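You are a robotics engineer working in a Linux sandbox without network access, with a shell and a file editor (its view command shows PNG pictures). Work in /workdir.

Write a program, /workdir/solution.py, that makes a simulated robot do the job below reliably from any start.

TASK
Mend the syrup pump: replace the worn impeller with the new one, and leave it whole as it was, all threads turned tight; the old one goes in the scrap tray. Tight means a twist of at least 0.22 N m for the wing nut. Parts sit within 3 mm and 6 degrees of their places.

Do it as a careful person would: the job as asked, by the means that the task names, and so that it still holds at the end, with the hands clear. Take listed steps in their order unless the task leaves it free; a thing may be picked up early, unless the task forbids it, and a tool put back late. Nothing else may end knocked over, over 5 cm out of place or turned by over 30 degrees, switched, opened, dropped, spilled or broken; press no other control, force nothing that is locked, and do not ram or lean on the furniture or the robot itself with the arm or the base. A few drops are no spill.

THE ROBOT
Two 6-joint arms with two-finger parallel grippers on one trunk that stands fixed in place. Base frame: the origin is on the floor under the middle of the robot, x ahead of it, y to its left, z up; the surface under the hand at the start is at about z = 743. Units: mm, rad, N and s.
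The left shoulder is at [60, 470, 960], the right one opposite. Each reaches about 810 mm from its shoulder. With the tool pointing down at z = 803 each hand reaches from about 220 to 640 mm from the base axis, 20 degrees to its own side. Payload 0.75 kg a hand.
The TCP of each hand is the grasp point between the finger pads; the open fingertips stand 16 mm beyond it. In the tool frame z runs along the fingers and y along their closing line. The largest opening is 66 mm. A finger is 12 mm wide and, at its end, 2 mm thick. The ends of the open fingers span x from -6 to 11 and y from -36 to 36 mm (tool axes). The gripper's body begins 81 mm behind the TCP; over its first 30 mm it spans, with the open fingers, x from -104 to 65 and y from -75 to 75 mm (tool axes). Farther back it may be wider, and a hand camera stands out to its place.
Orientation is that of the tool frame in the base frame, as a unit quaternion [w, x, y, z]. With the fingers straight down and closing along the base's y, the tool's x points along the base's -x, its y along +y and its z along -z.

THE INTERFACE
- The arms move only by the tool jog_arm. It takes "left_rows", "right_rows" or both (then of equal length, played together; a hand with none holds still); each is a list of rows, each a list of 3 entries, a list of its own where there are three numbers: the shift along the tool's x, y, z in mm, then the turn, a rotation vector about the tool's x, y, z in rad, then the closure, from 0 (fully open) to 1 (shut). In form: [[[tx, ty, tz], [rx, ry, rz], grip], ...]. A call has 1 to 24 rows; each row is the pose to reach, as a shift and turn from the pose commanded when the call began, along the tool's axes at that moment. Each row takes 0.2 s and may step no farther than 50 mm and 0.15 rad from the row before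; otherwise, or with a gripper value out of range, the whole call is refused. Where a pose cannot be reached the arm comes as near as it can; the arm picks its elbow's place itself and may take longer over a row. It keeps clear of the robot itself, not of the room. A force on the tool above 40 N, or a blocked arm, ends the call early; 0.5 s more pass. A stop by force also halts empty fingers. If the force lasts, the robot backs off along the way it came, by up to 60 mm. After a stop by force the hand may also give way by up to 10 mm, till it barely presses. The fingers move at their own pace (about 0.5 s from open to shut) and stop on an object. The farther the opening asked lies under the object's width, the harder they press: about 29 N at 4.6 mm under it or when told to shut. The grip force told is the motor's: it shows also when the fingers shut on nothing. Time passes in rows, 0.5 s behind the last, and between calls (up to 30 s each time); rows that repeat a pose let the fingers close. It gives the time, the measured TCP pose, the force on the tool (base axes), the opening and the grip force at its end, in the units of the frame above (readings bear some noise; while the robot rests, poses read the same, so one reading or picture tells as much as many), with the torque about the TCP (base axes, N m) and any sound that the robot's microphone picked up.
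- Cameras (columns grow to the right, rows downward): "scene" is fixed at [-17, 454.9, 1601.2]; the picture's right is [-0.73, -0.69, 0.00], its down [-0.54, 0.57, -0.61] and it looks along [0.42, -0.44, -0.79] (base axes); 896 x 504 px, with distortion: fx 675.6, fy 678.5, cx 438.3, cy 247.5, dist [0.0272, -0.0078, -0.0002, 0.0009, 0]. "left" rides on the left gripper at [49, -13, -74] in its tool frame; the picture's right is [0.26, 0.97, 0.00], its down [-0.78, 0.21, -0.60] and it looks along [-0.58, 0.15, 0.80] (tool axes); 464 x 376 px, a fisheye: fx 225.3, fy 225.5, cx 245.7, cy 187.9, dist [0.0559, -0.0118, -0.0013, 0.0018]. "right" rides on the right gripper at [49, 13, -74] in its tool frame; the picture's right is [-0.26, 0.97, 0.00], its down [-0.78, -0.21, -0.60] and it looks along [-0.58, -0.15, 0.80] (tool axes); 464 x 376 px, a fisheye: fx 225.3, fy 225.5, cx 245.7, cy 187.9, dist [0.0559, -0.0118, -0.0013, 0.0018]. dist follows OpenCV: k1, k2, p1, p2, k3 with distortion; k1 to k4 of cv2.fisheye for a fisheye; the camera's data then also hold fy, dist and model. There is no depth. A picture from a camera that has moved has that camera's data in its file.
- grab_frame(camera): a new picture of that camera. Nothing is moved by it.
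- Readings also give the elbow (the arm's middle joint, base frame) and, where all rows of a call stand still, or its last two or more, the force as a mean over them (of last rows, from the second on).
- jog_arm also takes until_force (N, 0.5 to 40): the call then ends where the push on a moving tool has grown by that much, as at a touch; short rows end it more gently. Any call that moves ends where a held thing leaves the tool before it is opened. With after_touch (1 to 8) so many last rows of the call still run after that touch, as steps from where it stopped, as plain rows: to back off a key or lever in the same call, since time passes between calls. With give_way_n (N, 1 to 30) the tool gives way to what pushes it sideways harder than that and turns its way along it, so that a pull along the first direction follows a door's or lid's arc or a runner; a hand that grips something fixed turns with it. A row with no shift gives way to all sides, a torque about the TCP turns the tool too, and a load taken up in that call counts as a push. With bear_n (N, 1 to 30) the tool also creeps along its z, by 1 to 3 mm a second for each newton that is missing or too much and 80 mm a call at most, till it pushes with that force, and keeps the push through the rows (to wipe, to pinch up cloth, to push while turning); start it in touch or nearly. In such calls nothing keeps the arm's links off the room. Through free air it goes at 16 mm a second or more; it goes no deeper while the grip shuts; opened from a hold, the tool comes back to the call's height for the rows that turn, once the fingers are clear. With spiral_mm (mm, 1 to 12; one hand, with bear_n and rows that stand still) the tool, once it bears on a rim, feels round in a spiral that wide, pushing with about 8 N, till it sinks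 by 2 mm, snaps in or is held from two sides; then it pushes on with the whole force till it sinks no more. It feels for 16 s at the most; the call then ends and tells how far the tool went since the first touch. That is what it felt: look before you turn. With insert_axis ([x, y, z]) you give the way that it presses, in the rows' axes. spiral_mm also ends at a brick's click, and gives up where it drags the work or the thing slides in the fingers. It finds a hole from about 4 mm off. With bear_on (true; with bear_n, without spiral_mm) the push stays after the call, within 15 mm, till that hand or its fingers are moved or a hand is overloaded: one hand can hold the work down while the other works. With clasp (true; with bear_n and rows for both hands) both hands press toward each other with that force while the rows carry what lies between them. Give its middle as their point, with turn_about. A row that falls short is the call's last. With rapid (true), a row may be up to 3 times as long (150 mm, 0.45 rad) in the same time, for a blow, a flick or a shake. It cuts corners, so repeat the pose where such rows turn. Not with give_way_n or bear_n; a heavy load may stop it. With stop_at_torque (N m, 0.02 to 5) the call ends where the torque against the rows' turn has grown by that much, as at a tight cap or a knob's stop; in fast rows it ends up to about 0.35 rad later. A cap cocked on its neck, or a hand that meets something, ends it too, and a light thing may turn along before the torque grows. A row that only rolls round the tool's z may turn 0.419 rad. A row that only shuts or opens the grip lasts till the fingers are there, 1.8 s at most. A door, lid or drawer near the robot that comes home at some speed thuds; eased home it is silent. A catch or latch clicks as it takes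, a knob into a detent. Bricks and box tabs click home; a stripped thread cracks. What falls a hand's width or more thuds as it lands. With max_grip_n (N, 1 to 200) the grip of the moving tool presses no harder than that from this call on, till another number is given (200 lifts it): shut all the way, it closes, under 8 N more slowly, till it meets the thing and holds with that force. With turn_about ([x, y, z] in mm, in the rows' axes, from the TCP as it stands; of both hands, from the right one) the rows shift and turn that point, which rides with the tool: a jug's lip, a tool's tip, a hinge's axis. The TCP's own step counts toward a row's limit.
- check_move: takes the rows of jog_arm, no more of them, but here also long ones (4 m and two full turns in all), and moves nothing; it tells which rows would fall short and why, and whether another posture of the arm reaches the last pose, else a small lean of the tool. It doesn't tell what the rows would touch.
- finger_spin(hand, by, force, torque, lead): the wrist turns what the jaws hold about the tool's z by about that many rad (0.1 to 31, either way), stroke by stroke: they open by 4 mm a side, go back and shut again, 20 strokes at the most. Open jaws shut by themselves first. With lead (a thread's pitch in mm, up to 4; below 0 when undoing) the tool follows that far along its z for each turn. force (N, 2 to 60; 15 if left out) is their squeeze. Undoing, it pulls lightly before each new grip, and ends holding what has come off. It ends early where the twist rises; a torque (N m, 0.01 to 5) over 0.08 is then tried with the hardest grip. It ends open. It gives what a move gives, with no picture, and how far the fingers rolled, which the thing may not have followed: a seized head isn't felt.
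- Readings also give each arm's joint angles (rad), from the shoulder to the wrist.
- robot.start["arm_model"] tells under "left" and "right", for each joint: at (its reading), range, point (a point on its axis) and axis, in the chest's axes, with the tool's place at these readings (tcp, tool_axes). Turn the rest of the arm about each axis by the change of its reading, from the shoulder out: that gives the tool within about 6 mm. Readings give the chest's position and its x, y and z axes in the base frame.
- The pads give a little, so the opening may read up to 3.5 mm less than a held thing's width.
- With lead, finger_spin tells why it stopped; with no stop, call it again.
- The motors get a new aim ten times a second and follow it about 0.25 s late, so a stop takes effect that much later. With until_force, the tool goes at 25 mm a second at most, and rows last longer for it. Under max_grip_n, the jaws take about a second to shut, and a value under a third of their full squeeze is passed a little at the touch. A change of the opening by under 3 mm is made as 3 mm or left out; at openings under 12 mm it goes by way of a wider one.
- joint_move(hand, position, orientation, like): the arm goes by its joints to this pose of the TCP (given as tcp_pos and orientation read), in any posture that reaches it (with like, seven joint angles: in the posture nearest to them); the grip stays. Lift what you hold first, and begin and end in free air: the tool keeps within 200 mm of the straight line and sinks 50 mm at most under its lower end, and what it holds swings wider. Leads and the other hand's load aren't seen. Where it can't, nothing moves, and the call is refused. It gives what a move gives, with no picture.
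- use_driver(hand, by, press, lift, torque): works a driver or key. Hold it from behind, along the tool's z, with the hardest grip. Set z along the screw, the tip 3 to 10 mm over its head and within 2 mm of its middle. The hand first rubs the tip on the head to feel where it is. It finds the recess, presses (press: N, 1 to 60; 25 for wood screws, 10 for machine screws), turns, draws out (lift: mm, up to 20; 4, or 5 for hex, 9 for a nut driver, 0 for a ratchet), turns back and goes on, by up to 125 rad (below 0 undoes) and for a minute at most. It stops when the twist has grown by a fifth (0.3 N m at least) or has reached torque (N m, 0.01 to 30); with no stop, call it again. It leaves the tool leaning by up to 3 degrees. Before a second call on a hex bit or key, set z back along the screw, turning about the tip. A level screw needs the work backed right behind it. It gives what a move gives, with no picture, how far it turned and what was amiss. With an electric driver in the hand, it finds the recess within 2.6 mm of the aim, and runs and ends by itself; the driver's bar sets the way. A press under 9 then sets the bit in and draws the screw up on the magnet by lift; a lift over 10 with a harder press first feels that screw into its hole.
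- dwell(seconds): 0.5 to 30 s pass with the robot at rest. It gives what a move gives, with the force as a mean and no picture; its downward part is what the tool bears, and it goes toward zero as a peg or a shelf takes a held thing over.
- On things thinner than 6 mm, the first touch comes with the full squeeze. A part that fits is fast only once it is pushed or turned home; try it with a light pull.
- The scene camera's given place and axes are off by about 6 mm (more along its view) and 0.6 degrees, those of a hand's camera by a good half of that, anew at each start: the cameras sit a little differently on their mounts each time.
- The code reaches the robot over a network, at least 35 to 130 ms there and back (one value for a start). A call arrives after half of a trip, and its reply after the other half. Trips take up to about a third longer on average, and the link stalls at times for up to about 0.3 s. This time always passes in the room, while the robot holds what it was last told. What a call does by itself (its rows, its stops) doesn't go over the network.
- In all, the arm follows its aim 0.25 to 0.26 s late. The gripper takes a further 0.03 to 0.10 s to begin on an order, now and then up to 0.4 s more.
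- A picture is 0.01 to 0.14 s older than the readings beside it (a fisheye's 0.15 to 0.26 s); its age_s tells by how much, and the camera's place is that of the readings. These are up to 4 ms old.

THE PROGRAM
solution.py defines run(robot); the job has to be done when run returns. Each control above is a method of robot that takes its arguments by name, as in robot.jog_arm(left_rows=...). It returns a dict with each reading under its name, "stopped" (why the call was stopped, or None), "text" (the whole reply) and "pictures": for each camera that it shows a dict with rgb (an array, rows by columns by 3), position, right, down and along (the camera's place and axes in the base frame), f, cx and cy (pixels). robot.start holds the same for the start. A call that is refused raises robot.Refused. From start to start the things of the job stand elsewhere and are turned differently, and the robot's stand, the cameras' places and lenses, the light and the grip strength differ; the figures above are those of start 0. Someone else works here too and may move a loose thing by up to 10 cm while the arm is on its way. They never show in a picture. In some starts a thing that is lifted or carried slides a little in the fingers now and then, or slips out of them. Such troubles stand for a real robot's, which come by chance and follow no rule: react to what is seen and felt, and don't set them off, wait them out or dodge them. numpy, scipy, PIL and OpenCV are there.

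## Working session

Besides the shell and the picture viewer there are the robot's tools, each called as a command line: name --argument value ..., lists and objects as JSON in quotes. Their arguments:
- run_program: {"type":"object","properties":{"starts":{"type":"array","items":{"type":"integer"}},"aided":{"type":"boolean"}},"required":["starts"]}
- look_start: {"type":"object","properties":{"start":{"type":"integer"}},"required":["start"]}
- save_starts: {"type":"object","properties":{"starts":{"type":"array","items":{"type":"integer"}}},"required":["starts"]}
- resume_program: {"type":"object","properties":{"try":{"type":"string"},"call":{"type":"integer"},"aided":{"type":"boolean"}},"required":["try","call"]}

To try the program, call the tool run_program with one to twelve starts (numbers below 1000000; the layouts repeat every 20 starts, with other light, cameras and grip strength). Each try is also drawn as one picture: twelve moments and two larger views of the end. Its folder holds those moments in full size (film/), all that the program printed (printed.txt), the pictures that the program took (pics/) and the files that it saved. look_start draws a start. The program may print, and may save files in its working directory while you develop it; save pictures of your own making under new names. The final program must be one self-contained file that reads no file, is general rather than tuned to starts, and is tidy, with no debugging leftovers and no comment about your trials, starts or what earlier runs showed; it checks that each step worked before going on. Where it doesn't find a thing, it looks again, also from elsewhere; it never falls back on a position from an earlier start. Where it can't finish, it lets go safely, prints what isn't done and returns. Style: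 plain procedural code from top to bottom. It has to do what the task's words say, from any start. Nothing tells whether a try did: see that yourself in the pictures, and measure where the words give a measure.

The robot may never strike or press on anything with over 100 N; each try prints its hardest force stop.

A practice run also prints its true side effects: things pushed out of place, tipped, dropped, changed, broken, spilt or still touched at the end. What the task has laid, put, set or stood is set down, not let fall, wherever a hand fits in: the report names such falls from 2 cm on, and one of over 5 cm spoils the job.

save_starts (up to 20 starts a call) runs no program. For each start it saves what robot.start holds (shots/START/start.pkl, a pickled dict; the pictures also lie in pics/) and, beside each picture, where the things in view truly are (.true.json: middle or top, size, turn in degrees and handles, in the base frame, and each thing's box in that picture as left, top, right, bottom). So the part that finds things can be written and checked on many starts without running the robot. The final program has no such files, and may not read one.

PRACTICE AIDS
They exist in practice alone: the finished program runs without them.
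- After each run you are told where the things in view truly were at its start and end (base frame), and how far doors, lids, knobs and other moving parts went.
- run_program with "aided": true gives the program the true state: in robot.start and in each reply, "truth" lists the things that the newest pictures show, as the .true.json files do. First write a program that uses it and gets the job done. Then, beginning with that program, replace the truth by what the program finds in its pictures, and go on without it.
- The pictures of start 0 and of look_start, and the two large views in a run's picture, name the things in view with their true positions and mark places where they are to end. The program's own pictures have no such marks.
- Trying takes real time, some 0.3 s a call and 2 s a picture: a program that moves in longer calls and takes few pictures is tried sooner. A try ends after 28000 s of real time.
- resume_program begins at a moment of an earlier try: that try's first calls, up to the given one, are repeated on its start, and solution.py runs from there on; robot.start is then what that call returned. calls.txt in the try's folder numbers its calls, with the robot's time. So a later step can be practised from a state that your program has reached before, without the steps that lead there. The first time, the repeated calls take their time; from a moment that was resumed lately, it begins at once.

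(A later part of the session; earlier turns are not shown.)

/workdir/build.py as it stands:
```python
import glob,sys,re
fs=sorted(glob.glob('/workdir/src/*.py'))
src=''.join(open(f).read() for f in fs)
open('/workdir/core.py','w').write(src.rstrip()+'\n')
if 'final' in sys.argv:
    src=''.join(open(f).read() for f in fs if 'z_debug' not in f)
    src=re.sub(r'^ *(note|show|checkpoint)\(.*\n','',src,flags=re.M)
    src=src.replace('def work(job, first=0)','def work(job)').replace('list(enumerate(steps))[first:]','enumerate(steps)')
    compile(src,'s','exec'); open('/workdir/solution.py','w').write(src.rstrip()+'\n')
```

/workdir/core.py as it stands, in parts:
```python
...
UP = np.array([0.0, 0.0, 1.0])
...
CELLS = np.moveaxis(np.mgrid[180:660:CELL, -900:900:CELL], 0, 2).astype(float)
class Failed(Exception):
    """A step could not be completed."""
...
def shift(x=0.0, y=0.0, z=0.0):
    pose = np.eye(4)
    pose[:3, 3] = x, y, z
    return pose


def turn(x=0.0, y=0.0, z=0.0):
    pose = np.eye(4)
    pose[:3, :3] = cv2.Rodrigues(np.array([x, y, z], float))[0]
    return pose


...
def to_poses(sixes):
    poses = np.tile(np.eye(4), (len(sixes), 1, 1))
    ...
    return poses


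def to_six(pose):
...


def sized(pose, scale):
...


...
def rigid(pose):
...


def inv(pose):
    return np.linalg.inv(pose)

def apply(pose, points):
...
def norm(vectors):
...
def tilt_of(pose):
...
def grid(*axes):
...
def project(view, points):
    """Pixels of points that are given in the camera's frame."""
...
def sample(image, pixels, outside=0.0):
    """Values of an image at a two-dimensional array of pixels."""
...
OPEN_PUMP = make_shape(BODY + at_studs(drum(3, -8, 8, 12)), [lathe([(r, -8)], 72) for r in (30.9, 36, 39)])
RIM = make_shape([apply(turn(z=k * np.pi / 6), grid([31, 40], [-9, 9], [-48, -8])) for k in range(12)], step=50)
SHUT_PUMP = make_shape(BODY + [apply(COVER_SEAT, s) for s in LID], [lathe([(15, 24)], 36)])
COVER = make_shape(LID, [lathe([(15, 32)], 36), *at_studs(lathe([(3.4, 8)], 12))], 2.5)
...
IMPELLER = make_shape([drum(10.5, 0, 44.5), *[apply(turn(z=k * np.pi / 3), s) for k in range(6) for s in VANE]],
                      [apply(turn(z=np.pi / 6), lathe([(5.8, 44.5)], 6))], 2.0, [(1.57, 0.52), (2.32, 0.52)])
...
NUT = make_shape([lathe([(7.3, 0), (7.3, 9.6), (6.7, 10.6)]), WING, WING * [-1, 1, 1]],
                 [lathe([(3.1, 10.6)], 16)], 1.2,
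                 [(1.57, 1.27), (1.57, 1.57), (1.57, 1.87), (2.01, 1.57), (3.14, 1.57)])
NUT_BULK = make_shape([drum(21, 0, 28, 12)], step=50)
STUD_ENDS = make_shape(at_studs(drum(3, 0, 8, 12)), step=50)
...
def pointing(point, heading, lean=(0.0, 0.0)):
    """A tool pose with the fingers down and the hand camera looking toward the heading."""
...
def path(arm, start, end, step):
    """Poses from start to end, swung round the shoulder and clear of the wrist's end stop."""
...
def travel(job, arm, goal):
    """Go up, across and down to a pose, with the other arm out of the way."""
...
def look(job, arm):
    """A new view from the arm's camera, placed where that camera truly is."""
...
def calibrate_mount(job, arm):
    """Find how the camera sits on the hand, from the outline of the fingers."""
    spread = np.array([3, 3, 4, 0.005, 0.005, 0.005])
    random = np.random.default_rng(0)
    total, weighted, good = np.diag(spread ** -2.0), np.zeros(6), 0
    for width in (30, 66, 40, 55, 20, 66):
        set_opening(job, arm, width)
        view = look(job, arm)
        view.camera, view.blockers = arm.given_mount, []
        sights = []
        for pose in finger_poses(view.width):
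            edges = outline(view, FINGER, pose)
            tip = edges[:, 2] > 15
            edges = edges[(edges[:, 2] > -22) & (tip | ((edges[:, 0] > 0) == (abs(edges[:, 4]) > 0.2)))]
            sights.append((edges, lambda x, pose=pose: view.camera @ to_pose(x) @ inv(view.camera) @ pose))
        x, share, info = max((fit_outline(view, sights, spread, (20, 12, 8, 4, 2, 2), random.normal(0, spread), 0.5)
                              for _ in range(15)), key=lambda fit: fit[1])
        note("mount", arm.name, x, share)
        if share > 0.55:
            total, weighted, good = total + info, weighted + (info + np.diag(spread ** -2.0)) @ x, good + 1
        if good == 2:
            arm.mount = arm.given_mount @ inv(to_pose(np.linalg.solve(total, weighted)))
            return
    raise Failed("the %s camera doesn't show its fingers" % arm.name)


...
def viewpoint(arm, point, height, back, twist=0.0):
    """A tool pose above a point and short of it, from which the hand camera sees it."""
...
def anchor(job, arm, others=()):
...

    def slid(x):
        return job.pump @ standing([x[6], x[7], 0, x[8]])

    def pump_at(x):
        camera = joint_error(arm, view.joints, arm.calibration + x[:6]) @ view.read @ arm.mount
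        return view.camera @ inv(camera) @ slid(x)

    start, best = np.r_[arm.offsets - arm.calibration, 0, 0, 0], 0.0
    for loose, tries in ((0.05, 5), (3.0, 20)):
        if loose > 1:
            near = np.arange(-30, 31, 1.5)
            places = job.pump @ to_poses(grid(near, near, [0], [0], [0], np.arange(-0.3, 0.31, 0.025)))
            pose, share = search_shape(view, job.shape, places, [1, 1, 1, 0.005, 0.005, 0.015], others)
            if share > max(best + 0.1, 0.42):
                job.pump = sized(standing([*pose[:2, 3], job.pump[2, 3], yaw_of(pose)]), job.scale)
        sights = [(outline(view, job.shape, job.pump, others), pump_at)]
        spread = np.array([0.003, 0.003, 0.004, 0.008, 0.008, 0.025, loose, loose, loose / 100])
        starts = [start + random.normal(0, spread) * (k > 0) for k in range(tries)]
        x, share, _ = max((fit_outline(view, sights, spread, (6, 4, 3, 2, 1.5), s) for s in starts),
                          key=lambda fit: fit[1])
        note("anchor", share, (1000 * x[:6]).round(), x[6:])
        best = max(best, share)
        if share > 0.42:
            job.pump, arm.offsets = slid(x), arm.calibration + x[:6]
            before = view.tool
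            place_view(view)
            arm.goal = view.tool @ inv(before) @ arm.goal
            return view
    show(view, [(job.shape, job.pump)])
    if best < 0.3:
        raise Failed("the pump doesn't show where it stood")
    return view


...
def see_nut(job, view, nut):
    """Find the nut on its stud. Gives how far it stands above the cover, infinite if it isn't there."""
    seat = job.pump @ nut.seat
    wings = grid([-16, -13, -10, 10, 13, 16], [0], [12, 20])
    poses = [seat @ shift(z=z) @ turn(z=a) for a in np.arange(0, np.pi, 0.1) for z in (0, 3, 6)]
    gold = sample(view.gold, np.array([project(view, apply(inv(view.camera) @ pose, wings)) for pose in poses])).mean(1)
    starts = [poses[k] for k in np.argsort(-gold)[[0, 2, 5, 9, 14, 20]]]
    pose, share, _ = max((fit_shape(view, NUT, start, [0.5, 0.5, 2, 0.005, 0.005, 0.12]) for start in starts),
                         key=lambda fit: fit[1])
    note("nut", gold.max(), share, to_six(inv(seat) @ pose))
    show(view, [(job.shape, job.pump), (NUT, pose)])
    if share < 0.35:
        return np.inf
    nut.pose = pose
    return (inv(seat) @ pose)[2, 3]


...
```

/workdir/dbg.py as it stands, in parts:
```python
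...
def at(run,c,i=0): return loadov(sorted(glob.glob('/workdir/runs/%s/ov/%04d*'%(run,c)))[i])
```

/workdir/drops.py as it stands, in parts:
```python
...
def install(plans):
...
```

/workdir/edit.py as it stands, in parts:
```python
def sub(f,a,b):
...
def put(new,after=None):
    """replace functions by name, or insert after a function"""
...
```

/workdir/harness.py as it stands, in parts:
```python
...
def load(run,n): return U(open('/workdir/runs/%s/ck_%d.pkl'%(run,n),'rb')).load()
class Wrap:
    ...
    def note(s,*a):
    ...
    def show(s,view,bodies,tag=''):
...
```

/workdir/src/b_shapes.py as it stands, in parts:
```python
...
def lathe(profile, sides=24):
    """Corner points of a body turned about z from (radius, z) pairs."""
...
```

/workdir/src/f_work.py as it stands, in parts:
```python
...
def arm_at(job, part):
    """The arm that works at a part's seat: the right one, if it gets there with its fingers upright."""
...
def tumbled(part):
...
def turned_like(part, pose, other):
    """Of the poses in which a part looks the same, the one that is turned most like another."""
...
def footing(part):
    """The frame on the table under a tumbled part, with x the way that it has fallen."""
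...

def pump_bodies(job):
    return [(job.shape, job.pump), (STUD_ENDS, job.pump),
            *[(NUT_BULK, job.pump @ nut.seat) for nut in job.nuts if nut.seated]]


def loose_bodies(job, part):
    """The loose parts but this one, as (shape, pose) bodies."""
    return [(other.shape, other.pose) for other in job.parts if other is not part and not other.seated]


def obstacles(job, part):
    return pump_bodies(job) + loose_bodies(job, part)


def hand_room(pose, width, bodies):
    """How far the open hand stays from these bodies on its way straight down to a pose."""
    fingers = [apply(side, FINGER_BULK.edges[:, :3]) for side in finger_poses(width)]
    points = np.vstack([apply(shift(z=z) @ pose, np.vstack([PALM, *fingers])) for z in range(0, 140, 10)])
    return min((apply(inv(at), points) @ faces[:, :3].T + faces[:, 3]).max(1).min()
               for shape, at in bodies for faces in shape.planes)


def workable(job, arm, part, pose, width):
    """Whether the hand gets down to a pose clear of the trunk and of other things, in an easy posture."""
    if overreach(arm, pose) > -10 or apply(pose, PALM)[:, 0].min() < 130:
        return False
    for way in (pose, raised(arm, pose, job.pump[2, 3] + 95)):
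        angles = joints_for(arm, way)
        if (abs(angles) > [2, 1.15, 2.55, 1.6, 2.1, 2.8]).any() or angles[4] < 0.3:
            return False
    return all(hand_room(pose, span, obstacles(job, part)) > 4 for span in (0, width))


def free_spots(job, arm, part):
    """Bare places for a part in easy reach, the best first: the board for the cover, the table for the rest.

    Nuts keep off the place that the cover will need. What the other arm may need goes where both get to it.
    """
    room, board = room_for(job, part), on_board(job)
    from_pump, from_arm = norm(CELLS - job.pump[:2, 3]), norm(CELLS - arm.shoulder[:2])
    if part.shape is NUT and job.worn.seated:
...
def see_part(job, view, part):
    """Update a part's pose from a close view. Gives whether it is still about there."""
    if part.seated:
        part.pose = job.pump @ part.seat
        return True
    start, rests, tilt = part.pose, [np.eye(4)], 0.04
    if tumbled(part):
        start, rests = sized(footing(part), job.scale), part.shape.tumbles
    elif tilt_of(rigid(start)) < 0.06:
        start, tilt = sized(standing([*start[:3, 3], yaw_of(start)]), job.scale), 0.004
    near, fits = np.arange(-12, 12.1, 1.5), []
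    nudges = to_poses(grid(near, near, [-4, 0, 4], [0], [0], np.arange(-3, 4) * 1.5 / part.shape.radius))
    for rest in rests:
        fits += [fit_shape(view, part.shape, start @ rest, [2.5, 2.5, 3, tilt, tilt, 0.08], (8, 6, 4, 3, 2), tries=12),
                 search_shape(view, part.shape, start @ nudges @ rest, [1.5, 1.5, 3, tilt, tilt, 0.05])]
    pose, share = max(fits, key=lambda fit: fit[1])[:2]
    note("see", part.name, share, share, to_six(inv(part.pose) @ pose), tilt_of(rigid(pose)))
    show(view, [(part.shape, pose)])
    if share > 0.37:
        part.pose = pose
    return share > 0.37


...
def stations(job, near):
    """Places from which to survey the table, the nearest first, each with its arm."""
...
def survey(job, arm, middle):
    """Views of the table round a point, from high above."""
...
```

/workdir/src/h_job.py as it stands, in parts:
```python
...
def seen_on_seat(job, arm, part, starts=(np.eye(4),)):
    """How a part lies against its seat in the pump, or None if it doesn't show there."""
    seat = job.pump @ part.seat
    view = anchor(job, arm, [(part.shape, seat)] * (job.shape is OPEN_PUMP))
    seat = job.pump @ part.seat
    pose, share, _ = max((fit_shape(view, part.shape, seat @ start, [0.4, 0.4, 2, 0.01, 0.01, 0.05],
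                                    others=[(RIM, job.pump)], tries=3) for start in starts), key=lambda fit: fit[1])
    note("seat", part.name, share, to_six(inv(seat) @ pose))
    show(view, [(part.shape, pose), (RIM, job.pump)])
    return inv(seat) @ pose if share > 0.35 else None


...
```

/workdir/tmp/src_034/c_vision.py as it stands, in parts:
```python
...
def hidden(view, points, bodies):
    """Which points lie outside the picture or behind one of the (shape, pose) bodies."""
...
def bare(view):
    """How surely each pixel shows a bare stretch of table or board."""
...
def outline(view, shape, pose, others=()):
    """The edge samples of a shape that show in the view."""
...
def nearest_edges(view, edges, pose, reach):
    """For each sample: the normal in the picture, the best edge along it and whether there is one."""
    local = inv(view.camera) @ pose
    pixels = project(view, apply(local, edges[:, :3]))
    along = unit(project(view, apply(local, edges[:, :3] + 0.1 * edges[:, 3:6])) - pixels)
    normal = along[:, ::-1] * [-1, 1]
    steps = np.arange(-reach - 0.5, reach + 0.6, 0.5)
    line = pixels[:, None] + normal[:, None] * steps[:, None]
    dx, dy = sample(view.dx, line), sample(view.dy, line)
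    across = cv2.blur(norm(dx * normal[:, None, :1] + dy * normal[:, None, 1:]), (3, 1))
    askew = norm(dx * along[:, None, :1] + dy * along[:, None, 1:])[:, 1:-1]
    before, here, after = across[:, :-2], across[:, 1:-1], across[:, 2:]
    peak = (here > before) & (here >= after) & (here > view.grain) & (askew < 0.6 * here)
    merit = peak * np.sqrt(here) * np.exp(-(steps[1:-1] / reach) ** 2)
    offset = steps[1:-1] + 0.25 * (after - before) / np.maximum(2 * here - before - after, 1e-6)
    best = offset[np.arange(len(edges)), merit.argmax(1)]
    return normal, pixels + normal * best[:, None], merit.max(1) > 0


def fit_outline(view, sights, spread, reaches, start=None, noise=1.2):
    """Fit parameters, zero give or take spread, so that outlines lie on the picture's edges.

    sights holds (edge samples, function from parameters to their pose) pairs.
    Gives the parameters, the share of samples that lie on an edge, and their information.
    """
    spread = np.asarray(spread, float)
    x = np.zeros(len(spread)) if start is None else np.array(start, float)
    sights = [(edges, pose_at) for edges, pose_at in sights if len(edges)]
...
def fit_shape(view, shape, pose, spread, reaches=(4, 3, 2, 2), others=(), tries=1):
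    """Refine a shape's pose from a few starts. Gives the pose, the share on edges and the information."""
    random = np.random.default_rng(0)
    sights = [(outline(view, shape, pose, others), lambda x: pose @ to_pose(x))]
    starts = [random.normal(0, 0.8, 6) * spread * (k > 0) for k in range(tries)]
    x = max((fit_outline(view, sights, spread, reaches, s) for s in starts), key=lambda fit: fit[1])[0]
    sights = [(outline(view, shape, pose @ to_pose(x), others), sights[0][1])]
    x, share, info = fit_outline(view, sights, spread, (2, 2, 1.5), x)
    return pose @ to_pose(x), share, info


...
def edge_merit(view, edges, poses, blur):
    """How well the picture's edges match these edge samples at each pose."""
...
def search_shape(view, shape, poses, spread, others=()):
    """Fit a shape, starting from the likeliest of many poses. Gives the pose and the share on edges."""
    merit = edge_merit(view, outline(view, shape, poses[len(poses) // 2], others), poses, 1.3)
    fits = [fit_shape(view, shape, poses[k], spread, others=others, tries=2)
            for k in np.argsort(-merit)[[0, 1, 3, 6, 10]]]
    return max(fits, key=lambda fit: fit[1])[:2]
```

```bash
cd /workdir && cat > tmp/e.py <<'E'
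import sys; sys.path.insert(0,'/workdir')
from edit import *
put('''
def pump_bodies(job):
    return [(SHUT_PUMP if job.cover.seated else OPEN_PUMP, job.pump), (STUD_ENDS, job.pump),
            *[(NUT_BULK, job.pump @ nut.seat) for nut in job.nuts if nut.seated]]


def likely_places(job, view, part, middle, radius):
    """The places round a point, at its height, where the colours suit a part and nothing else is known to be."""
    busy = cv2.dilate(1 - bare(view), np.ones((25, 25) if part.shape is COVER else (5, 5)))
    sign = {"wing nut": view.gold, "cover": busy, "worn impeller": busy * cv2.dilate(view.brown, np.ones((9, 9))),
            "new impeller": busy * (1 - view.brown)}[part.name]
    points = CELLS[norm(CELLS - middle[:2]) < radius]
    tops = np.c_[points, np.full(len(points), middle[2] + part.hold)]
    for margin in lathe([(part.shape.radius / 2, 0)], 6) if part.shape is IMPELLER else [0]:
        tops = tops[~hidden(view, tops + margin, pump_bodies(job))]
    for shape, pose in loose_bodies(job, part):
        tops = tops[norm(tops[:, :2] - pose[:2, 3]) > 1.4 * shape.radius]
    if len(tops):
        tops = tops[sample(cv2.blur(sign, (9, 9)), project(view, apply(inv(view.camera), tops))[:, None])[:, 0] > 0.3]
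    return tops - part.hold * UP


def spot_part(job, view, part, points, rests):
    """Search a view from above for a part that rests in one of these ways at a point. Gives its pose and share."""
    poses, merit, fits = [], [], [(part.pose, 0.0)]
    if not len(points) or not rests:
        return fits[0]
    overhead = SimpleNamespace(**{**vars(view), "camera": pointing([0, 0, 300], 0.0), "blockers": []})
    places = to_poses(np.c_[points, 0 * points])
    for rest in rests:
        edges = outline(overhead, part.shape, rest)
        edges = edges[abs(edges[:, 3:6] @ rest[2, :3]) < 0.7]
        for yaw in np.arange(48) * np.pi / 24 if tilt_of(rest) else np.arange(16) * part.period / 16:
            poses.append(sized(turn(z=yaw), job.scale) @ rest)
            merit.append(edge_merit(view, edges, places @ poses[-1], 270 / (view.camera[2, 3] - points[0, 2])))
    merit = np.array(merit)
    while len(fits) < 5 and merit.max() > 0.1:
        k, j = np.unravel_index(merit.argmax(), merit.shape)
        merit[:, norm(points - points[j]) < 8] = 0
        tilt = 0.02 if part.shape is NUT else 0.12
        fits.append(fit_shape(view, part.shape, places[j] @ poses[k], [2, 2, 3, tilt, tilt, 0.08], tries=10)[:2])
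    return best(fits)


def sight_part(job, arm, part):
    """See how a loose part lies, from as close as the hand safely gets. Gives whether it is there."""
    point = np.r_[max(part.pose[0, 3], 260), part.pose[1:3, 3]]
    for above in (65, 100, 140, 180):
        stand = viewpoint(arm, point, part.hold + above, 20)
        if hand_room(stand, arm.width, obstacles(job, part)) > 15:
            break
    travel(job, arm, stand)
    view = look(job, arm)
    points = likely_places(job, view, part, np.r_[part.pose[:2, 3], max(footing(part)[2, 3], job.table)], 50)
    pose, share = best(spot_part(job, view, part, points, [rest]) for rest in [np.eye(4), *part.shape.tumbles])
    note("sighted", part.name, pose[:3, 3], tilt_of(rigid(pose)), share)
    if share < (0.5 if part.shape is IMPELLER else 0.31):
        show(view, [(part.shape, pose)])
        return False
    part.pose = turned_like(part, pose, part.pose)
    see_part(job, view, part)
    return True


def find_part(job, part):
    """Search the table for a loose part, outward from where it was last. A doubtful find gets a closer look."""
    last = part.pose
    for arm, middle in stations(job, last[:3, 3]):
        views = survey(job, arm, middle)
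        places = [likely_places(job, view, part, [*view.camera[:2, 3], job.table + 4], 230) for view in views]
        for rests in ([np.eye(4)], part.shape.tumbles):
            pose, share = best(spot_part(job, view, part, points, rests) for view, points in zip(views, places))
            note("find", part.name, pose[:3, 3], tilt_of(rigid(pose)), share, [])
            part.pose = turned_like(part, pose, last)
            if (share > 0.5 and not tumbled(part)) or (share > 0.27 and sight_part(job, arm, part)):
                return
    part.pose = last
    raise Failed("the %s is nowhere to be seen" % part.name)


def find_on_pump(job, part):
    """Search the top of the pump for a part that has dropped. Gives whether it lies there."""
    arm = arm_at(job, part)
    travel(job, arm, viewpoint(arm, job.pump[:3, 3], 100, 10))
    view = look(job, arm)
    levels = apply(job.pump, grid([0], [0], part.seat[2, 3] + np.linspace(0, part.depth, 3)))
    points = np.vstack([likely_places(job, view, part, level, 70 if part.shape is NUT else 36) for level in levels])
    pose, share = best(spot_part(job, view, part, points, rests) for rests in ([np.eye(4)], part.shape.tumbles))
    note("on pump", part.name, share, to_six(inv(job.pump @ part.seat) @ pose))
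    show(view, [(part.shape, pose)])
    if share > 0.42:
        part.pose = turned_like(part, pose, part.pose)
    return share > 0.42
''')
put('''
def best(fits):
    """Of some fits, the one with the largest share of its outline on edges."""
    return max(fits, key=lambda fit: fit[1])
''','fit_outline')
sub('f_work','all(hand_room(pose, span, obstacles(job, part)) > 4 for span in (0, width))','all(hand_room(shift(z=7) @ pose, span, obstacles(job, part)) > 5.5 for span in (0, width))')
sub('c_vision','x = max((fit_outline(view, sights, spread, reaches, s) for s in starts), key=lambda fit: fit[1])[0]','x = best(fit_outline(view, sights, spread, reaches, s) for s in starts)[0]')
sub('c_vision','return max(fits, key=lambda fit: fit[1])[:2]','return best(fits)[:2]')
sub('e_calibrate','''max((fit_outline(view, sights, spread, (20, 12, 8, 4, 2, 2), random.normal(0, spread), 0.5)
                              for _ in range(15)), key=lambda fit: fit[1])''','''best(fit_outline(view, sights, spread, (20, 12, 8, 4, 2, 2), random.normal(0, spread), 0.5)
                              for _ in range(15))''')
sub('e_calibrate','''max((fit_outline(view, sights, spread, (6, 4, 3, 2, 1.5), s) for s in starts),
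                          key=lambda fit: fit[1])''','best(fit_outline(view, sights, spread, (6, 4, 3, 2, 1.5), s) for s in starts)')
sub('e_calibrate','start, best = np.r_','start, most = np.r_')
sub('e_calibrate','max(best + 0.1, 0.42)','max(most + 0.1, 0.42)')
sub('e_calibrate','best = max(best, share)','most = max(most, share)')
sub('e_calibrate','if best < 0.3:','if most < 0.3:')
sub('f_work','pose, share = max(fits, key=lambda fit: fit[1])[:2]','pose, share = best(fits)[:2]')
sub('f_work','pose, share = max(fits, key=lambda fit: fit[1])\n','pose, share = best(fits)\n')
sub('g_nuts','''max((fit_shape(view, NUT, start, [0.5, 0.5, 2, 0.005, 0.005, 0.12]) for start in starts),
                         key=lambda fit: fit[1])''','best(fit_shape(view, NUT, start, [0.5, 0.5, 2, 0.005, 0.005, 0.12]) for start in starts)')
sub('h_job','''max((fit_shape(view, part.shape, seat @ start, [0.4, 0.4, 2, 0.01, 0.01, 0.05],
                                    others=[(RIM, job.pump)], tries=3) for start in starts), key=lambda fit: fit[1])''','''best(fit_shape(view, part.shape, seat @ start, [0.4, 0.4, 2, 0.01, 0.01, 0.05],
                                    others=[(RIM, job.pump)], tries=3) for start in starts)''')
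E
python tmp/e.py; grep -n "best = \|key=lambda fit" src/*.py; sed -i 's/    best = offset\[np.arange/    pick = offset[np.arange/; s/normal \* best\[:, None\]/normal * pick[:, None]/' src/c_vision.py; python build.py; python lint.py; cat > t9.py <<'E'
from dbg import *
import harness,re
core.travel=lambda *a:0; N=[]; core.note=lambda *a:N.append(a)
for run in ('034_start60','034_start61','034_start65','034_start66','034_start69','034_start70'):
    txt=open(f'runs/{run}/notes.txt').read(); cks=[int(c) for c in re.findall(r'\[(\d+) \d+s\] CHECKPOINT',txt)]; o=[]; done=set()
    for c,kind,name in re.findall(r'\[(\d+) \d+s\] (see|seat) (worn impeller|new impeller|cover|wing nut)',txt):
        if (kind,name) in done: continue
        done.add((kind,name)); c=int(c); job=harness.load(run,max(k for k in cks if k<c)); v=at(run,c); core.look=lambda *a:v
        part=[p for p in job.parts if p.name==name][0]; part.seated=False; part.pose=true=v.bodies[0][1]; N.clear(); t=time.time()
        ok=sight_part(job,job.arms[1],part) if kind=='see' else find_on_pump(job,part)
        o.append('%s %s %d %.2f d%.1f'%(kind,name[:4],ok,N[0][4 if kind=='see' else 2],norm((part.pose-true)[:3,3])))
    print(run[-2:],'; '.join(o))
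# nothing on the pump: false finds?
for run in ('034_start60','034_start65','034_start69'):
    txt=open(f'runs/{run}/notes.txt').read(); cks=[int(c) for c in re.findall(r'\[(\d+) \d+s\] CHECKPOINT',txt)]
    job=harness.load(run,cks[-1]); v=at(run,cks[-1]); core.look=lambda *a:v; nut=SimpleNamespace(**{**vars(job.nuts[0]),'seated':False}); N.clear(); find_on_pump(job,nut); print('no nut',N[0][2])
    c=int(re.findall(r'\[(\d+) \d+s\] seat worn',txt)[0]); job=harness.load(run,c); v=at(run,c); N.clear(); find_on_pump(job,job.cover); print('no cover',N[0][2])
E
python t9.py
```

```text
src/c_vision.py:89:    best = offset[np.arange(len(edges)), merit.argmax(1)]
src/c_vision.py:127:    return max(fits, key=lambda fit: fit[1])
unused {'VANE'}
long [] lines 1816
60 seat worn 1 0.58 d0.9; see worn 1 0.79 d0.6; see new  1 0.79 d0.1; seat new  1 0.59 d0.9; see cove 1 0.69 d0.1; seat cove 1 0.63 d0.0; see wing 1 0.47 d1.5
61 seat worn 1 0.66 d0.3; see worn 1 0.79 d0.1; see new  1 0.81 d0.3; seat new  1 0.61 d0.7; see cove 1 0.78 d0.1; seat cove 1 0.65 d0.0; see wing 1 0.56 d1.4
65 seat worn 1 0.65 d0.5; see worn 1 0.85 d0.0; see new  1 0.82 d0.3; seat new  1 0.65 d0.6; see cove 1 0.78 d0.1; seat cove 1 0.64 d0.1; see wing 1 0.58 d0.7
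66 seat worn 1 0.58 d1.0; see worn 1 0.78 d0.4; see new  1 0.73 d0.2; seat new  1 0.63 d0.7; see cove 1 0.78 d0.0; seat cove 0 0.31 d0.0; see wing 1 0.52 d1.5
69 seat worn 1 0.59 d0.6; see worn 1 0.84 d0.1; see new  1 0.73 d0.2; seat new  1 0.60 d1.1; see cove 1 0.78 d0.1; seat cove 1 0.47 d0.1; see wing 1 0.45 d1.1
70 seat worn 1 0.53 d0.7; see worn 1 0.79 d0.0; see new  1 0.77 d0.1; seat new  1 0.60 d0.9; see cove 1 0.79 d0.0; seat cove 1 0.63 d0.0; see wing 1 0.50 d1.3
no nut 0.17295533207488473
no cover 0.22787207252753772
no nut 0.0
no cover 0.2681603213188007
no nut 0.0
no cover 0.2200119509390788
```

```bash
cd /workdir && python - <<'E'
from edit import *
sub('f_work','for yaw in np.arange(48) * np.pi / 24 if tilt_of(rest) else np.arange(16) * part.period / 16:','for yaw in np.arange(0, 2 * np.pi if tilt_of(rest) else part.period, 2.4 / part.shape.radius):')
E
python build.py; python lint.py; python mock.py | grep -c '!!\|room\|get at'; cat > solution.py <<'E'
import sys; sys.path.insert(0,'/workdir')
import harness,drops,core
PLAN={60:[(3,0,0),(6,.5,40),(14,.5,140)],61:[(3,.3,35),(8,.3,30),(13,0,0)],62:[(4,.3,35),(6,0,0),(10,0,60)],63:[(4,0,0),(9,.7,30),(15,.9,140)],
 64:[(5,.2,35),(6,1,40),(13,0,100)],65:[(3,.5,35),(8,0,0),(12,.3,130)],66:[(5,0,20),(10,.4,130),(14,1,130)],67:[(3,.15,35),(6,.15,30),(15,.3,140)],
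 68:[(4,.5,35),(9,0,100),(12,1,130)],69:[(5,.5,35),(10,1,130),(13,.7,140)]}
def go(w): drops.install(PLAN); core.run(w)
def run(robot): harness.go(robot,go)
E
```

```text
unused {'VANE'}
long [] lines 1816
0Traceback (most recent call last):
  File "/workdir/mock.py", line 20, in <module>
    try: pick_up(job,job.arms[1],nut)
         ~~~~~~~^^^^^^^^^^^^^^^^^^^^^
  File "/workdir/core.py", line 1217, in pick_up
    retrieve(job, part)
    ~~~~~~~~^^^^^^^^^^^
  File "/workdir/core.py", line 1362, in retrieve
    if not sight_part(job, arm, part):
           ~~~~~~~~~~^^^^^^^^^^^^^^^^
  File "/workdir/core.py", line 1041, in sight_part
    points = likely_places(job, view, part, np.r_[part.pose[:2, 3], max(footing(part)[2, 3], job.table)], 50)
  File "/workdir/core.py", line 996, in likely_places
    busy = cv2.dilate(1 - bare(view), np.ones((25, 25) if part.shape is COVER else (5, 5)))
                          ~~~~^^^^^^
  File "/workdir/core.py", line 279, in bare
    level = np.log(cv2.GaussianBlur(view.rgb, (0, 0), 1.2) + 20)
                                    ^^^^^^^^
AttributeError: 'NoneType' object has no attribute 'rgb'
```

run_program --starts '[60,61,62,63,64,65,66,67,68,69]' --aided true

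```text
start 60: the program ran to its end; ended at 923 s after 553 calls; force stops 0; side effects: none; picture: runs/035_start60/film.png
truly, at the start (base frame, mm): syrup pump middle [386.0, 30.0, 802.0], turned -135.0 degrees; new impeller middle [403.0, -369.0, 774.0], turned 15.0 degrees; pump cover middle [360.0, 56.0, 861.0], turned -135.0 degrees; wing nut middle [395.0, 22.0, 864.0], turned 71.0 degrees; wing nut middle [366.0, 127.0, 865.0], turned -155.0 degrees; wing nut middle [289.0, 50.0, 864.0], turned -135.0 degrees; scrap tray top [399.0, 278.0, 747.0], turned -95.0 degrees; scrap tray middle [399.0, 278.0, 755.0], turned -95.0 degrees; drip insert middle [267.0, 508.0, 755.0], turned -80.0 degrees; spares board middle [365.0, -323.0, 747.0], turned -79.0 degrees; deli cup middle [657.0, 287.0, 781.0], turned 2.0 degrees
truly, at the end (base frame, mm): syrup pump middle [386.0, 30.0, 802.0], turned -135.0 degrees; new impeller middle [403.0, -369.0, 774.0], turned 15.0 degrees; pump cover middle [373.0, 260.0, 784.0], turned -133.0 degrees; wing nut middle [394.0, 603.0, 754.0], turned -171.0 degrees; wing nut middle [395.0, 674.0, 754.0], turned -152.0 degrees; wing nut middle [325.0, 588.0, 754.0], turned 42.0 degrees; worn impeller middle [350.0, 66.0, 838.0], turned -135.0 degrees; scrap tray top [399.0, 278.0, 747.0], turned -95.0 degrees; drip insert middle [267.0, 508.0, 755.0], turned -80.0 degrees; spares board middle [365.0, -323.0, 747.0], turned -79.0 degrees; scrap tray middle [399.0, 278.0, 755.0], turned -95.0 degrees
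Gave up: the scrap tray is nowhere to be seen. Not done: bring the worn impeller within reach of the tray; put the worn impeller in the scrap tray; put the new impeller on the shaft; press the new impeller home; put the cover on; turn wing nut 1 tight; turn wing nut 2 tight; turn wing nut 3 tight; see that the pump is whole.

start 61: the program ran to its end; ended at 1186 s after 700 calls; force stops 1, the hardest at 63 N; side effects: none; picture: runs/035_start61/film.png
truly, at the start (base frame, mm): syrup pump middle [300.0, -205.0, 794.0], turned -98.0 degrees; new impeller middle [380.0, -456.0, 770.0], turned 33.0 degrees; pump cover middle [267.0, -201.0, 847.0], turned -98.0 degrees; wing nut middle [311.0, -207.0, 851.0], turned -125.0 degrees; wing nut middle [233.0, -146.0, 850.0], turned -98.0 degrees; wing nut middle [220.0, -244.0, 851.0], turned 121.0 degrees; scrap tray top [393.0, 133.0, 745.0], turned -118.0 degrees; scrap tray middle [393.0, 133.0, 754.0], turned -118.0 degrees; spares board middle [347.0, -439.0, 745.0], turned -97.0 degrees; deli cup middle [660.0, 127.0, 778.0], turned -2.0 degrees; pump leaflet middle [681.0, -236.0, 880.0], turned -92.0 degrees; drip insert middle [284.0, 371.0, 754.0], turned -84.0 degrees
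truly, at the end (base frame, mm): syrup pump middle [299.0, -205.0, 794.0], turned -98.0 degrees; pump cover middle [267.0, -201.0, 847.0], turned -99.0 degrees; wing nut middle [228.0, -349.0, 760.0], turned 47.0 degrees; wing nut middle [436.0, -281.0, 752.0], turned 24.0 degrees; wing nut middle [343.0, -383.0, 760.0], turned 13.0 degrees; worn impeller middle [397.0, 138.0, 766.0], turned 30.0 degrees; scrap tray top [395.0, 130.0, 745.0], turned -118.0 degrees; spares board middle [346.0, -441.0, 745.0], turned -97.0 degrees
Gave up: the right arm fell short. Not done: turn wing nut 1 tight; turn wing nut 2 tight; turn wing nut 3 tight; see that the pump is whole.

start 62: the program ran to its end; ended at 1370 s after 858 calls; force stops 0; side effects: none; picture: runs/035_start62/film.png
truly, at the start (base frame, mm): syrup pump middle [384.0, -166.0, 797.0], turned -124.0 degrees; new impeller middle [469.0, -484.0, 771.0], turned -36.0 degrees; pump cover middle [355.0, -146.0, 853.0], turned -124.0 degrees; wing nut middle [393.0, -172.0, 857.0], turned 84.0 degrees; wing nut middle [349.0, -80.0, 857.0], turned -17.0 degrees; wing nut middle [291.0, -164.0, 857.0], turned 95.0 degrees; scrap tray top [419.0, 96.0, 746.0], turned -93.0 degrees; scrap tray middle [419.0, 96.0, 755.0], turned -93.0 degrees; drip insert middle [359.0, 321.0, 754.0], turned -88.0 degrees
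truly, at the end (base frame, mm): syrup pump middle [384.0, -166.0, 797.0], turned -124.0 degrees; pump cover middle [356.0, -146.0, 853.0], turned -124.0 degrees; wing nut middle [393.0, -172.0, 856.0], turned -58.0 degrees; wing nut middle [349.0, -79.0, 856.0], turned 136.0 degrees; wing nut middle [291.0, -164.0, 856.0], turned -30.0 degrees; worn impeller middle [425.0, 98.0, 768.0], turned -100.0 degrees; scrap tray top [419.0, 96.0, 746.0], turned -93.0 degrees; spares board middle [364.0, -517.0, 746.0], turned -103.0 degrees; drip insert middle [359.0, 321.0, 754.0], turned -88.0 degrees

start 63: the program ran to its end; ended at 772 s after 461 calls; force stops 0; side effects: ip worn is still touched; picture: runs/035_start63/film.png
truly, at the start (base frame, mm): syrup pump middle [326.0, -62.0, 804.0], turned -115.0 degrees; new impeller middle [358.0, -368.0, 777.0], turned -112.0 degrees; pump cover middle [293.0, -46.0, 861.0], turned -115.0 degrees; wing nut middle [337.0, -67.0, 865.0], turned -130.0 degrees; wing nut middle [276.0, 21.0, 865.0], turned -140.0 degrees; wing nut middle [230.0, -75.0, 866.0], turned -117.0 degrees; scrap tray top [495.0, 141.0, 750.0], turned -70.0 degrees; spares board middle [360.0, -353.0, 751.0], turned -98.0 degrees; scrap tray middle [495.0, 141.0, 760.0], turned -70.0 degrees; pump leaflet middle [663.0, -195.0, 885.0], turned -96.0 degrees; drip insert middle [367.0, 439.0, 759.0], turned -89.0 degrees
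truly, at the end (base frame, mm): syrup pump middle [326.0, -62.0, 804.0], turned -115.0 degrees; new impeller middle [358.0, -368.0, 777.0], turned -112.0 degrees; pump cover middle [388.0, -588.0, 763.0], turned 163.0 degrees; wing nut middle [406.0, -198.0, 757.0], turned -146.0 degrees; wing nut middle [390.0, -698.0, 757.0], turned 128.0 degrees; wing nut middle [414.0, -302.0, 766.0], turned -139.0 degrees; worn impeller middle [318.0, 562.0, 1015.0], turned -144.0 degrees; scrap tray top [497.0, 142.0, 750.0], turned -69.0 degrees; drip insert middle [367.0, 439.0, 759.0], turned -89.0 degrees; spares board middle [360.0, -353.0, 751.0], turned -98.0 degrees
Gave up: there is no room to put down the worn impeller. Not done: put the worn impeller in the scrap tray; put the new impeller on the shaft; press the new impeller home; put the cover on; turn wing nut 1 tight; turn wing nut 2 tight; turn wing nut 3 tight; see that the pump is whole.

start 64: the program ran to its end; ended at 1479 s after 878 calls; force stops 0; side effects: none; picture: runs/035_start64/film.png
truly, at the start (base frame, mm): syrup pump middle [381.0, -40.0, 798.0], turned -55.0 degrees; new impeller middle [415.0, -428.0, 772.0], turned 173.0 degrees; pump cover middle [353.0, -59.0, 852.0], turned -55.0 degrees; wing nut middle [390.0, -34.0, 855.0], turned -55.0 degrees; wing nut middle [289.0, -42.0, 855.0], turned -55.0 degrees; wing nut middle [347.0, -125.0, 855.0], turned -55.0 degrees; scrap tray top [453.0, 285.0, 747.0], turned -116.0 degrees; scrap tray middle [453.0, 285.0, 755.0], turned -116.0 degrees
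truly, at the end (base frame, mm): syrup pump middle [381.0, -41.0, 798.0], turned -55.0 degrees; pump cover middle [352.0, -61.0, 852.0], turned -55.0 degrees; wing nut middle [390.0, -34.0, 855.0], turned -119.0 degrees; wing nut middle [289.0, -43.0, 855.0], turned -106.0 degrees; wing nut middle [347.0, -126.0, 855.0], turned -120.0 degrees; worn impeller middle [457.0, 288.0, 768.0], turned -17.0 degrees; scrap tray top [454.0, 285.0, 747.0], turned -116.0 degrees; drip insert middle [335.0, 469.0, 755.0], turned -80.0 degrees; spares board middle [431.0, -395.0, 747.0], turned -87.0 degrees; scrap tray middle [454.0, 285.0, 755.0], turned -116.0 degrees

start 65: the program ran to its end; ended at 1362 s after 866 calls; force stops 0; side effects: none; picture: runs/035_start65/film.png
truly, at the start (base frame, mm): syrup pump middle [365.0, -175.0, 804.0], turned -77.0 degrees; new impeller middle [296.0, -416.0, 778.0], turned 179.0 degrees; pump cover middle [331.0, -183.0, 860.0], turned -77.0 degrees; wing nut middle [376.0, -172.0, 863.0], turned 149.0 degrees; wing nut middle [277.0, -142.0, 863.0], turned 22.0 degrees; wing nut middle [300.0, -243.0, 864.0], turned 135.0 degrees; scrap tray top [361.0, 161.0, 752.0], turned -82.0 degrees; scrap tray middle [361.0, 161.0, 761.0], turned -82.0 degrees; spares board middle [391.0, -502.0, 752.0], turned -79.0 degrees; deli cup middle [630.0, 160.0, 784.0], turned 7.0 degrees; drip insert middle [222.0, 347.0, 760.0], turned -75.0 degrees; pump leaflet middle [686.0, -135.0, 880.0], turned -96.0 degrees
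truly, at the end (base frame, mm): syrup pump middle [365.0, -175.0, 804.0], turned -77.0 degrees; pump cover middle [330.0, -184.0, 860.0], turned -77.0 degrees; wing nut middle [376.0, -172.0, 863.0], turned -84.0 degrees; wing nut middle [276.0, -143.0, 863.0], turned -52.0 degrees; wing nut middle [300.0, -244.0, 863.0], turned -59.0 degrees; worn impeller middle [364.0, 167.0, 774.0], turned -60.0 degrees; scrap tray top [361.0, 160.0, 752.0], turned -82.0 degrees; spares board middle [391.0, -502.0, 752.0], turned -79.0 degrees

start 66: the program ran to its end; ended at 1560 s after 893 calls; force stops 0; side effects: none; picture: runs/035_start66/film.png
truly, at the start (base frame, mm): syrup pump middle [388.0, -187.0, 807.0], turned -119.0 degrees; new impeller middle [500.0, -397.0, 781.0], turned 161.0 degrees; pump cover middle [356.0, -170.0, 865.0], turned -119.0 degrees; wing nut middle [398.0, -193.0, 869.0], turned 164.0 degrees; wing nut middle [343.0, -101.0, 868.0], turned -119.0 degrees; wing nut middle [291.0, -195.0, 868.0], turned -21.0 degrees; scrap tray top [472.0, 147.0, 754.0], turned -76.0 degrees; scrap tray middle [472.0, 147.0, 763.0], turned -76.0 degrees; spares board middle [454.0, -452.0, 754.0], turned -80.0 degrees; drip insert middle [304.0, 367.0, 762.0], turned -76.0 degrees
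truly, at the end (base frame, mm): syrup pump middle [388.0, -187.0, 807.0], turned -119.0 degrees; new impeller middle [344.0, -163.0, 842.0], turned -178.0 degrees; pump cover middle [356.0, -170.0, 865.0], turned -119.0 degrees; wing nut middle [398.0, -193.0, 868.0], turned -60.0 degrees; wing nut middle [342.0, -102.0, 868.0], turned 105.0 degrees; wing nut middle [291.0, -195.0, 868.0], turned -75.0 degrees; worn impeller middle [479.0, 153.0, 777.0], turned -85.0 degrees; scrap tray top [472.0, 148.0, 754.0], turned -76.0 degrees; spares board middle [454.0, -452.0, 754.0], turned -80.0 degrees

start 67: the program ran to its end; ended at 1065 s after 603 calls; force stops 0; side effects: none; picture: runs/035_start67/film.png
truly, at the start (base frame, mm): syrup pump middle [357.0, -135.0, 796.0], turned -62.0 degrees; new impeller middle [339.0, -493.0, 768.0], turned 41.0 degrees; pump cover middle [324.0, -153.0, 855.0], turned -62.0 degrees; wing nut middle [368.0, -129.0, 858.0], turned -62.0 degrees; wing nut middle [258.0, -125.0, 860.0], turned -130.0 degrees; wing nut middle [309.0, -223.0, 858.0], turned -62.0 degrees; scrap tray top [411.0, 187.0, 741.0], turned -89.0 degrees; scrap tray middle [411.0, 187.0, 750.0], turned -89.0 degrees; pump leaflet middle [628.0, -120.0, 866.0], turned -92.0 degrees; deli cup middle [661.0, 153.0, 774.0], turned -3.0 degrees; spares board middle [316.0, -432.0, 740.0], turned -79.0 degrees
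truly, at the end (base frame, mm): syrup pump middle [357.0, -135.0, 796.0], turned -62.0 degrees; new impeller middle [339.0, -493.0, 768.0], turned 41.0 degrees; pump cover middle [376.0, -348.0, 761.0], turned 93.0 degrees; wing nut middle [425.0, -283.0, 748.0], turned 21.0 degrees; wing nut middle [399.0, -432.0, 756.0], turned 180.0 degrees; worn impeller middle [312.0, -159.0, 832.0], turned -62.0 degrees; scrap tray top [411.0, 187.0, 741.0], turned -89.0 degrees; spares board middle [317.0, -432.0, 740.0], turned -79.0 degrees; drip insert middle [290.0, 406.0, 748.0], turned -85.0 degrees
Gave up: the cover is nowhere to be seen. Not done: take off the cover; find the worn impeller; bring the worn impeller within reach of the tray; put the worn impeller in the scrap tray; put the new impeller on the shaft; press the new impeller home; put the cover on; turn wing nut 1 tight; turn wing nut 2 tight; turn wing nut 3 tight; see that the pump is whole.

start 68: the program ran to its end; ended at 1607 s after 985 calls; force stops 0; side effects: none; picture: runs/035_start68/film.png
truly, at the start (base frame, mm): syrup pump middle [425.0, -175.0, 791.0], turned -79.0 degrees; new impeller middle [440.0, -535.0, 765.0], turned -31.0 degrees; pump cover middle [390.0, -182.0, 849.0], turned -79.0 degrees; wing nut middle [437.0, -172.0, 854.0], turned -177.0 degrees; wing nut middle [335.0, -138.0, 854.0], turned -173.0 degrees; wing nut middle [356.0, -243.0, 853.0], turned -139.0 degrees; scrap tray top [496.0, 105.0, 737.0], turned -106.0 degrees; scrap tray middle [496.0, 105.0, 745.0], turned -106.0 degrees; drip insert middle [361.0, 325.0, 746.0], turned -83.0 degrees
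truly, at the end (base frame, mm): syrup pump middle [425.0, -175.0, 791.0], turned -79.0 degrees; pump cover middle [389.0, -182.0, 849.0], turned -78.0 degrees; wing nut middle [436.0, -173.0, 852.0], turned 76.0 degrees; wing nut middle [335.0, -138.0, 852.0], turned -82.0 degrees; wing nut middle [355.0, -243.0, 852.0], turned 74.0 degrees; worn impeller middle [504.0, 108.0, 760.0], turned -23.0 degrees; scrap tray top [497.0, 104.0, 737.0], turned -106.0 degrees; spares board middle [439.0, -502.0, 738.0], turned -90.0 degrees; drip insert middle [361.0, 325.0, 746.0], turned -83.0 degrees

start 69: the program ran to its end; ended at 1582 s after 980 calls; force stops 0; side effects: none; picture: runs/035_start69/film.png
truly, at the start (base frame, mm): syrup pump middle [389.0, -125.0, 796.0], turned -85.0 degrees; new impeller middle [457.0, -437.0, 770.0], turned 17.0 degrees; pump cover middle [354.0, -129.0, 854.0], turned -85.0 degrees; wing nut middle [401.0, -124.0, 857.0], turned -150.0 degrees; wing nut middle [305.0, -80.0, 857.0], turned 43.0 degrees; wing nut middle [314.0, -186.0, 857.0], turned 94.0 degrees; scrap tray top [488.0, 65.0, 743.0], turned -99.0 degrees; scrap tray middle [488.0, 65.0, 752.0], turned -99.0 degrees; spares board middle [406.0, -523.0, 743.0], turned -97.0 degrees; drip insert middle [378.0, 311.0, 752.0], turned -86.0 degrees; pump leaflet middle [745.0, -301.0, 878.0], turned -87.0 degrees
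truly, at the end (base frame, mm): syrup pump middle [389.0, -126.0, 796.0], turned -84.0 degrees; new impeller middle [340.0, -130.0, 831.0], turned 35.0 degrees; pump cover middle [353.0, -130.0, 854.0], turned -85.0 degrees; wing nut middle [401.0, -124.0, 856.0], turned -130.0 degrees; wing nut middle [304.0, -80.0, 856.0], turned 49.0 degrees; wing nut middle [314.0, -186.0, 856.0], turned -156.0 degrees; worn impeller middle [498.0, 61.0, 766.0], turned -55.0 degrees; scrap tray top [488.0, 64.0, 743.0], turned -99.0 degrees; spares board middle [406.0, -523.0, 743.0], turned -97.0 degrees; drip insert middle [378.0, 311.0, 752.0], turned -86.0 degrees
```

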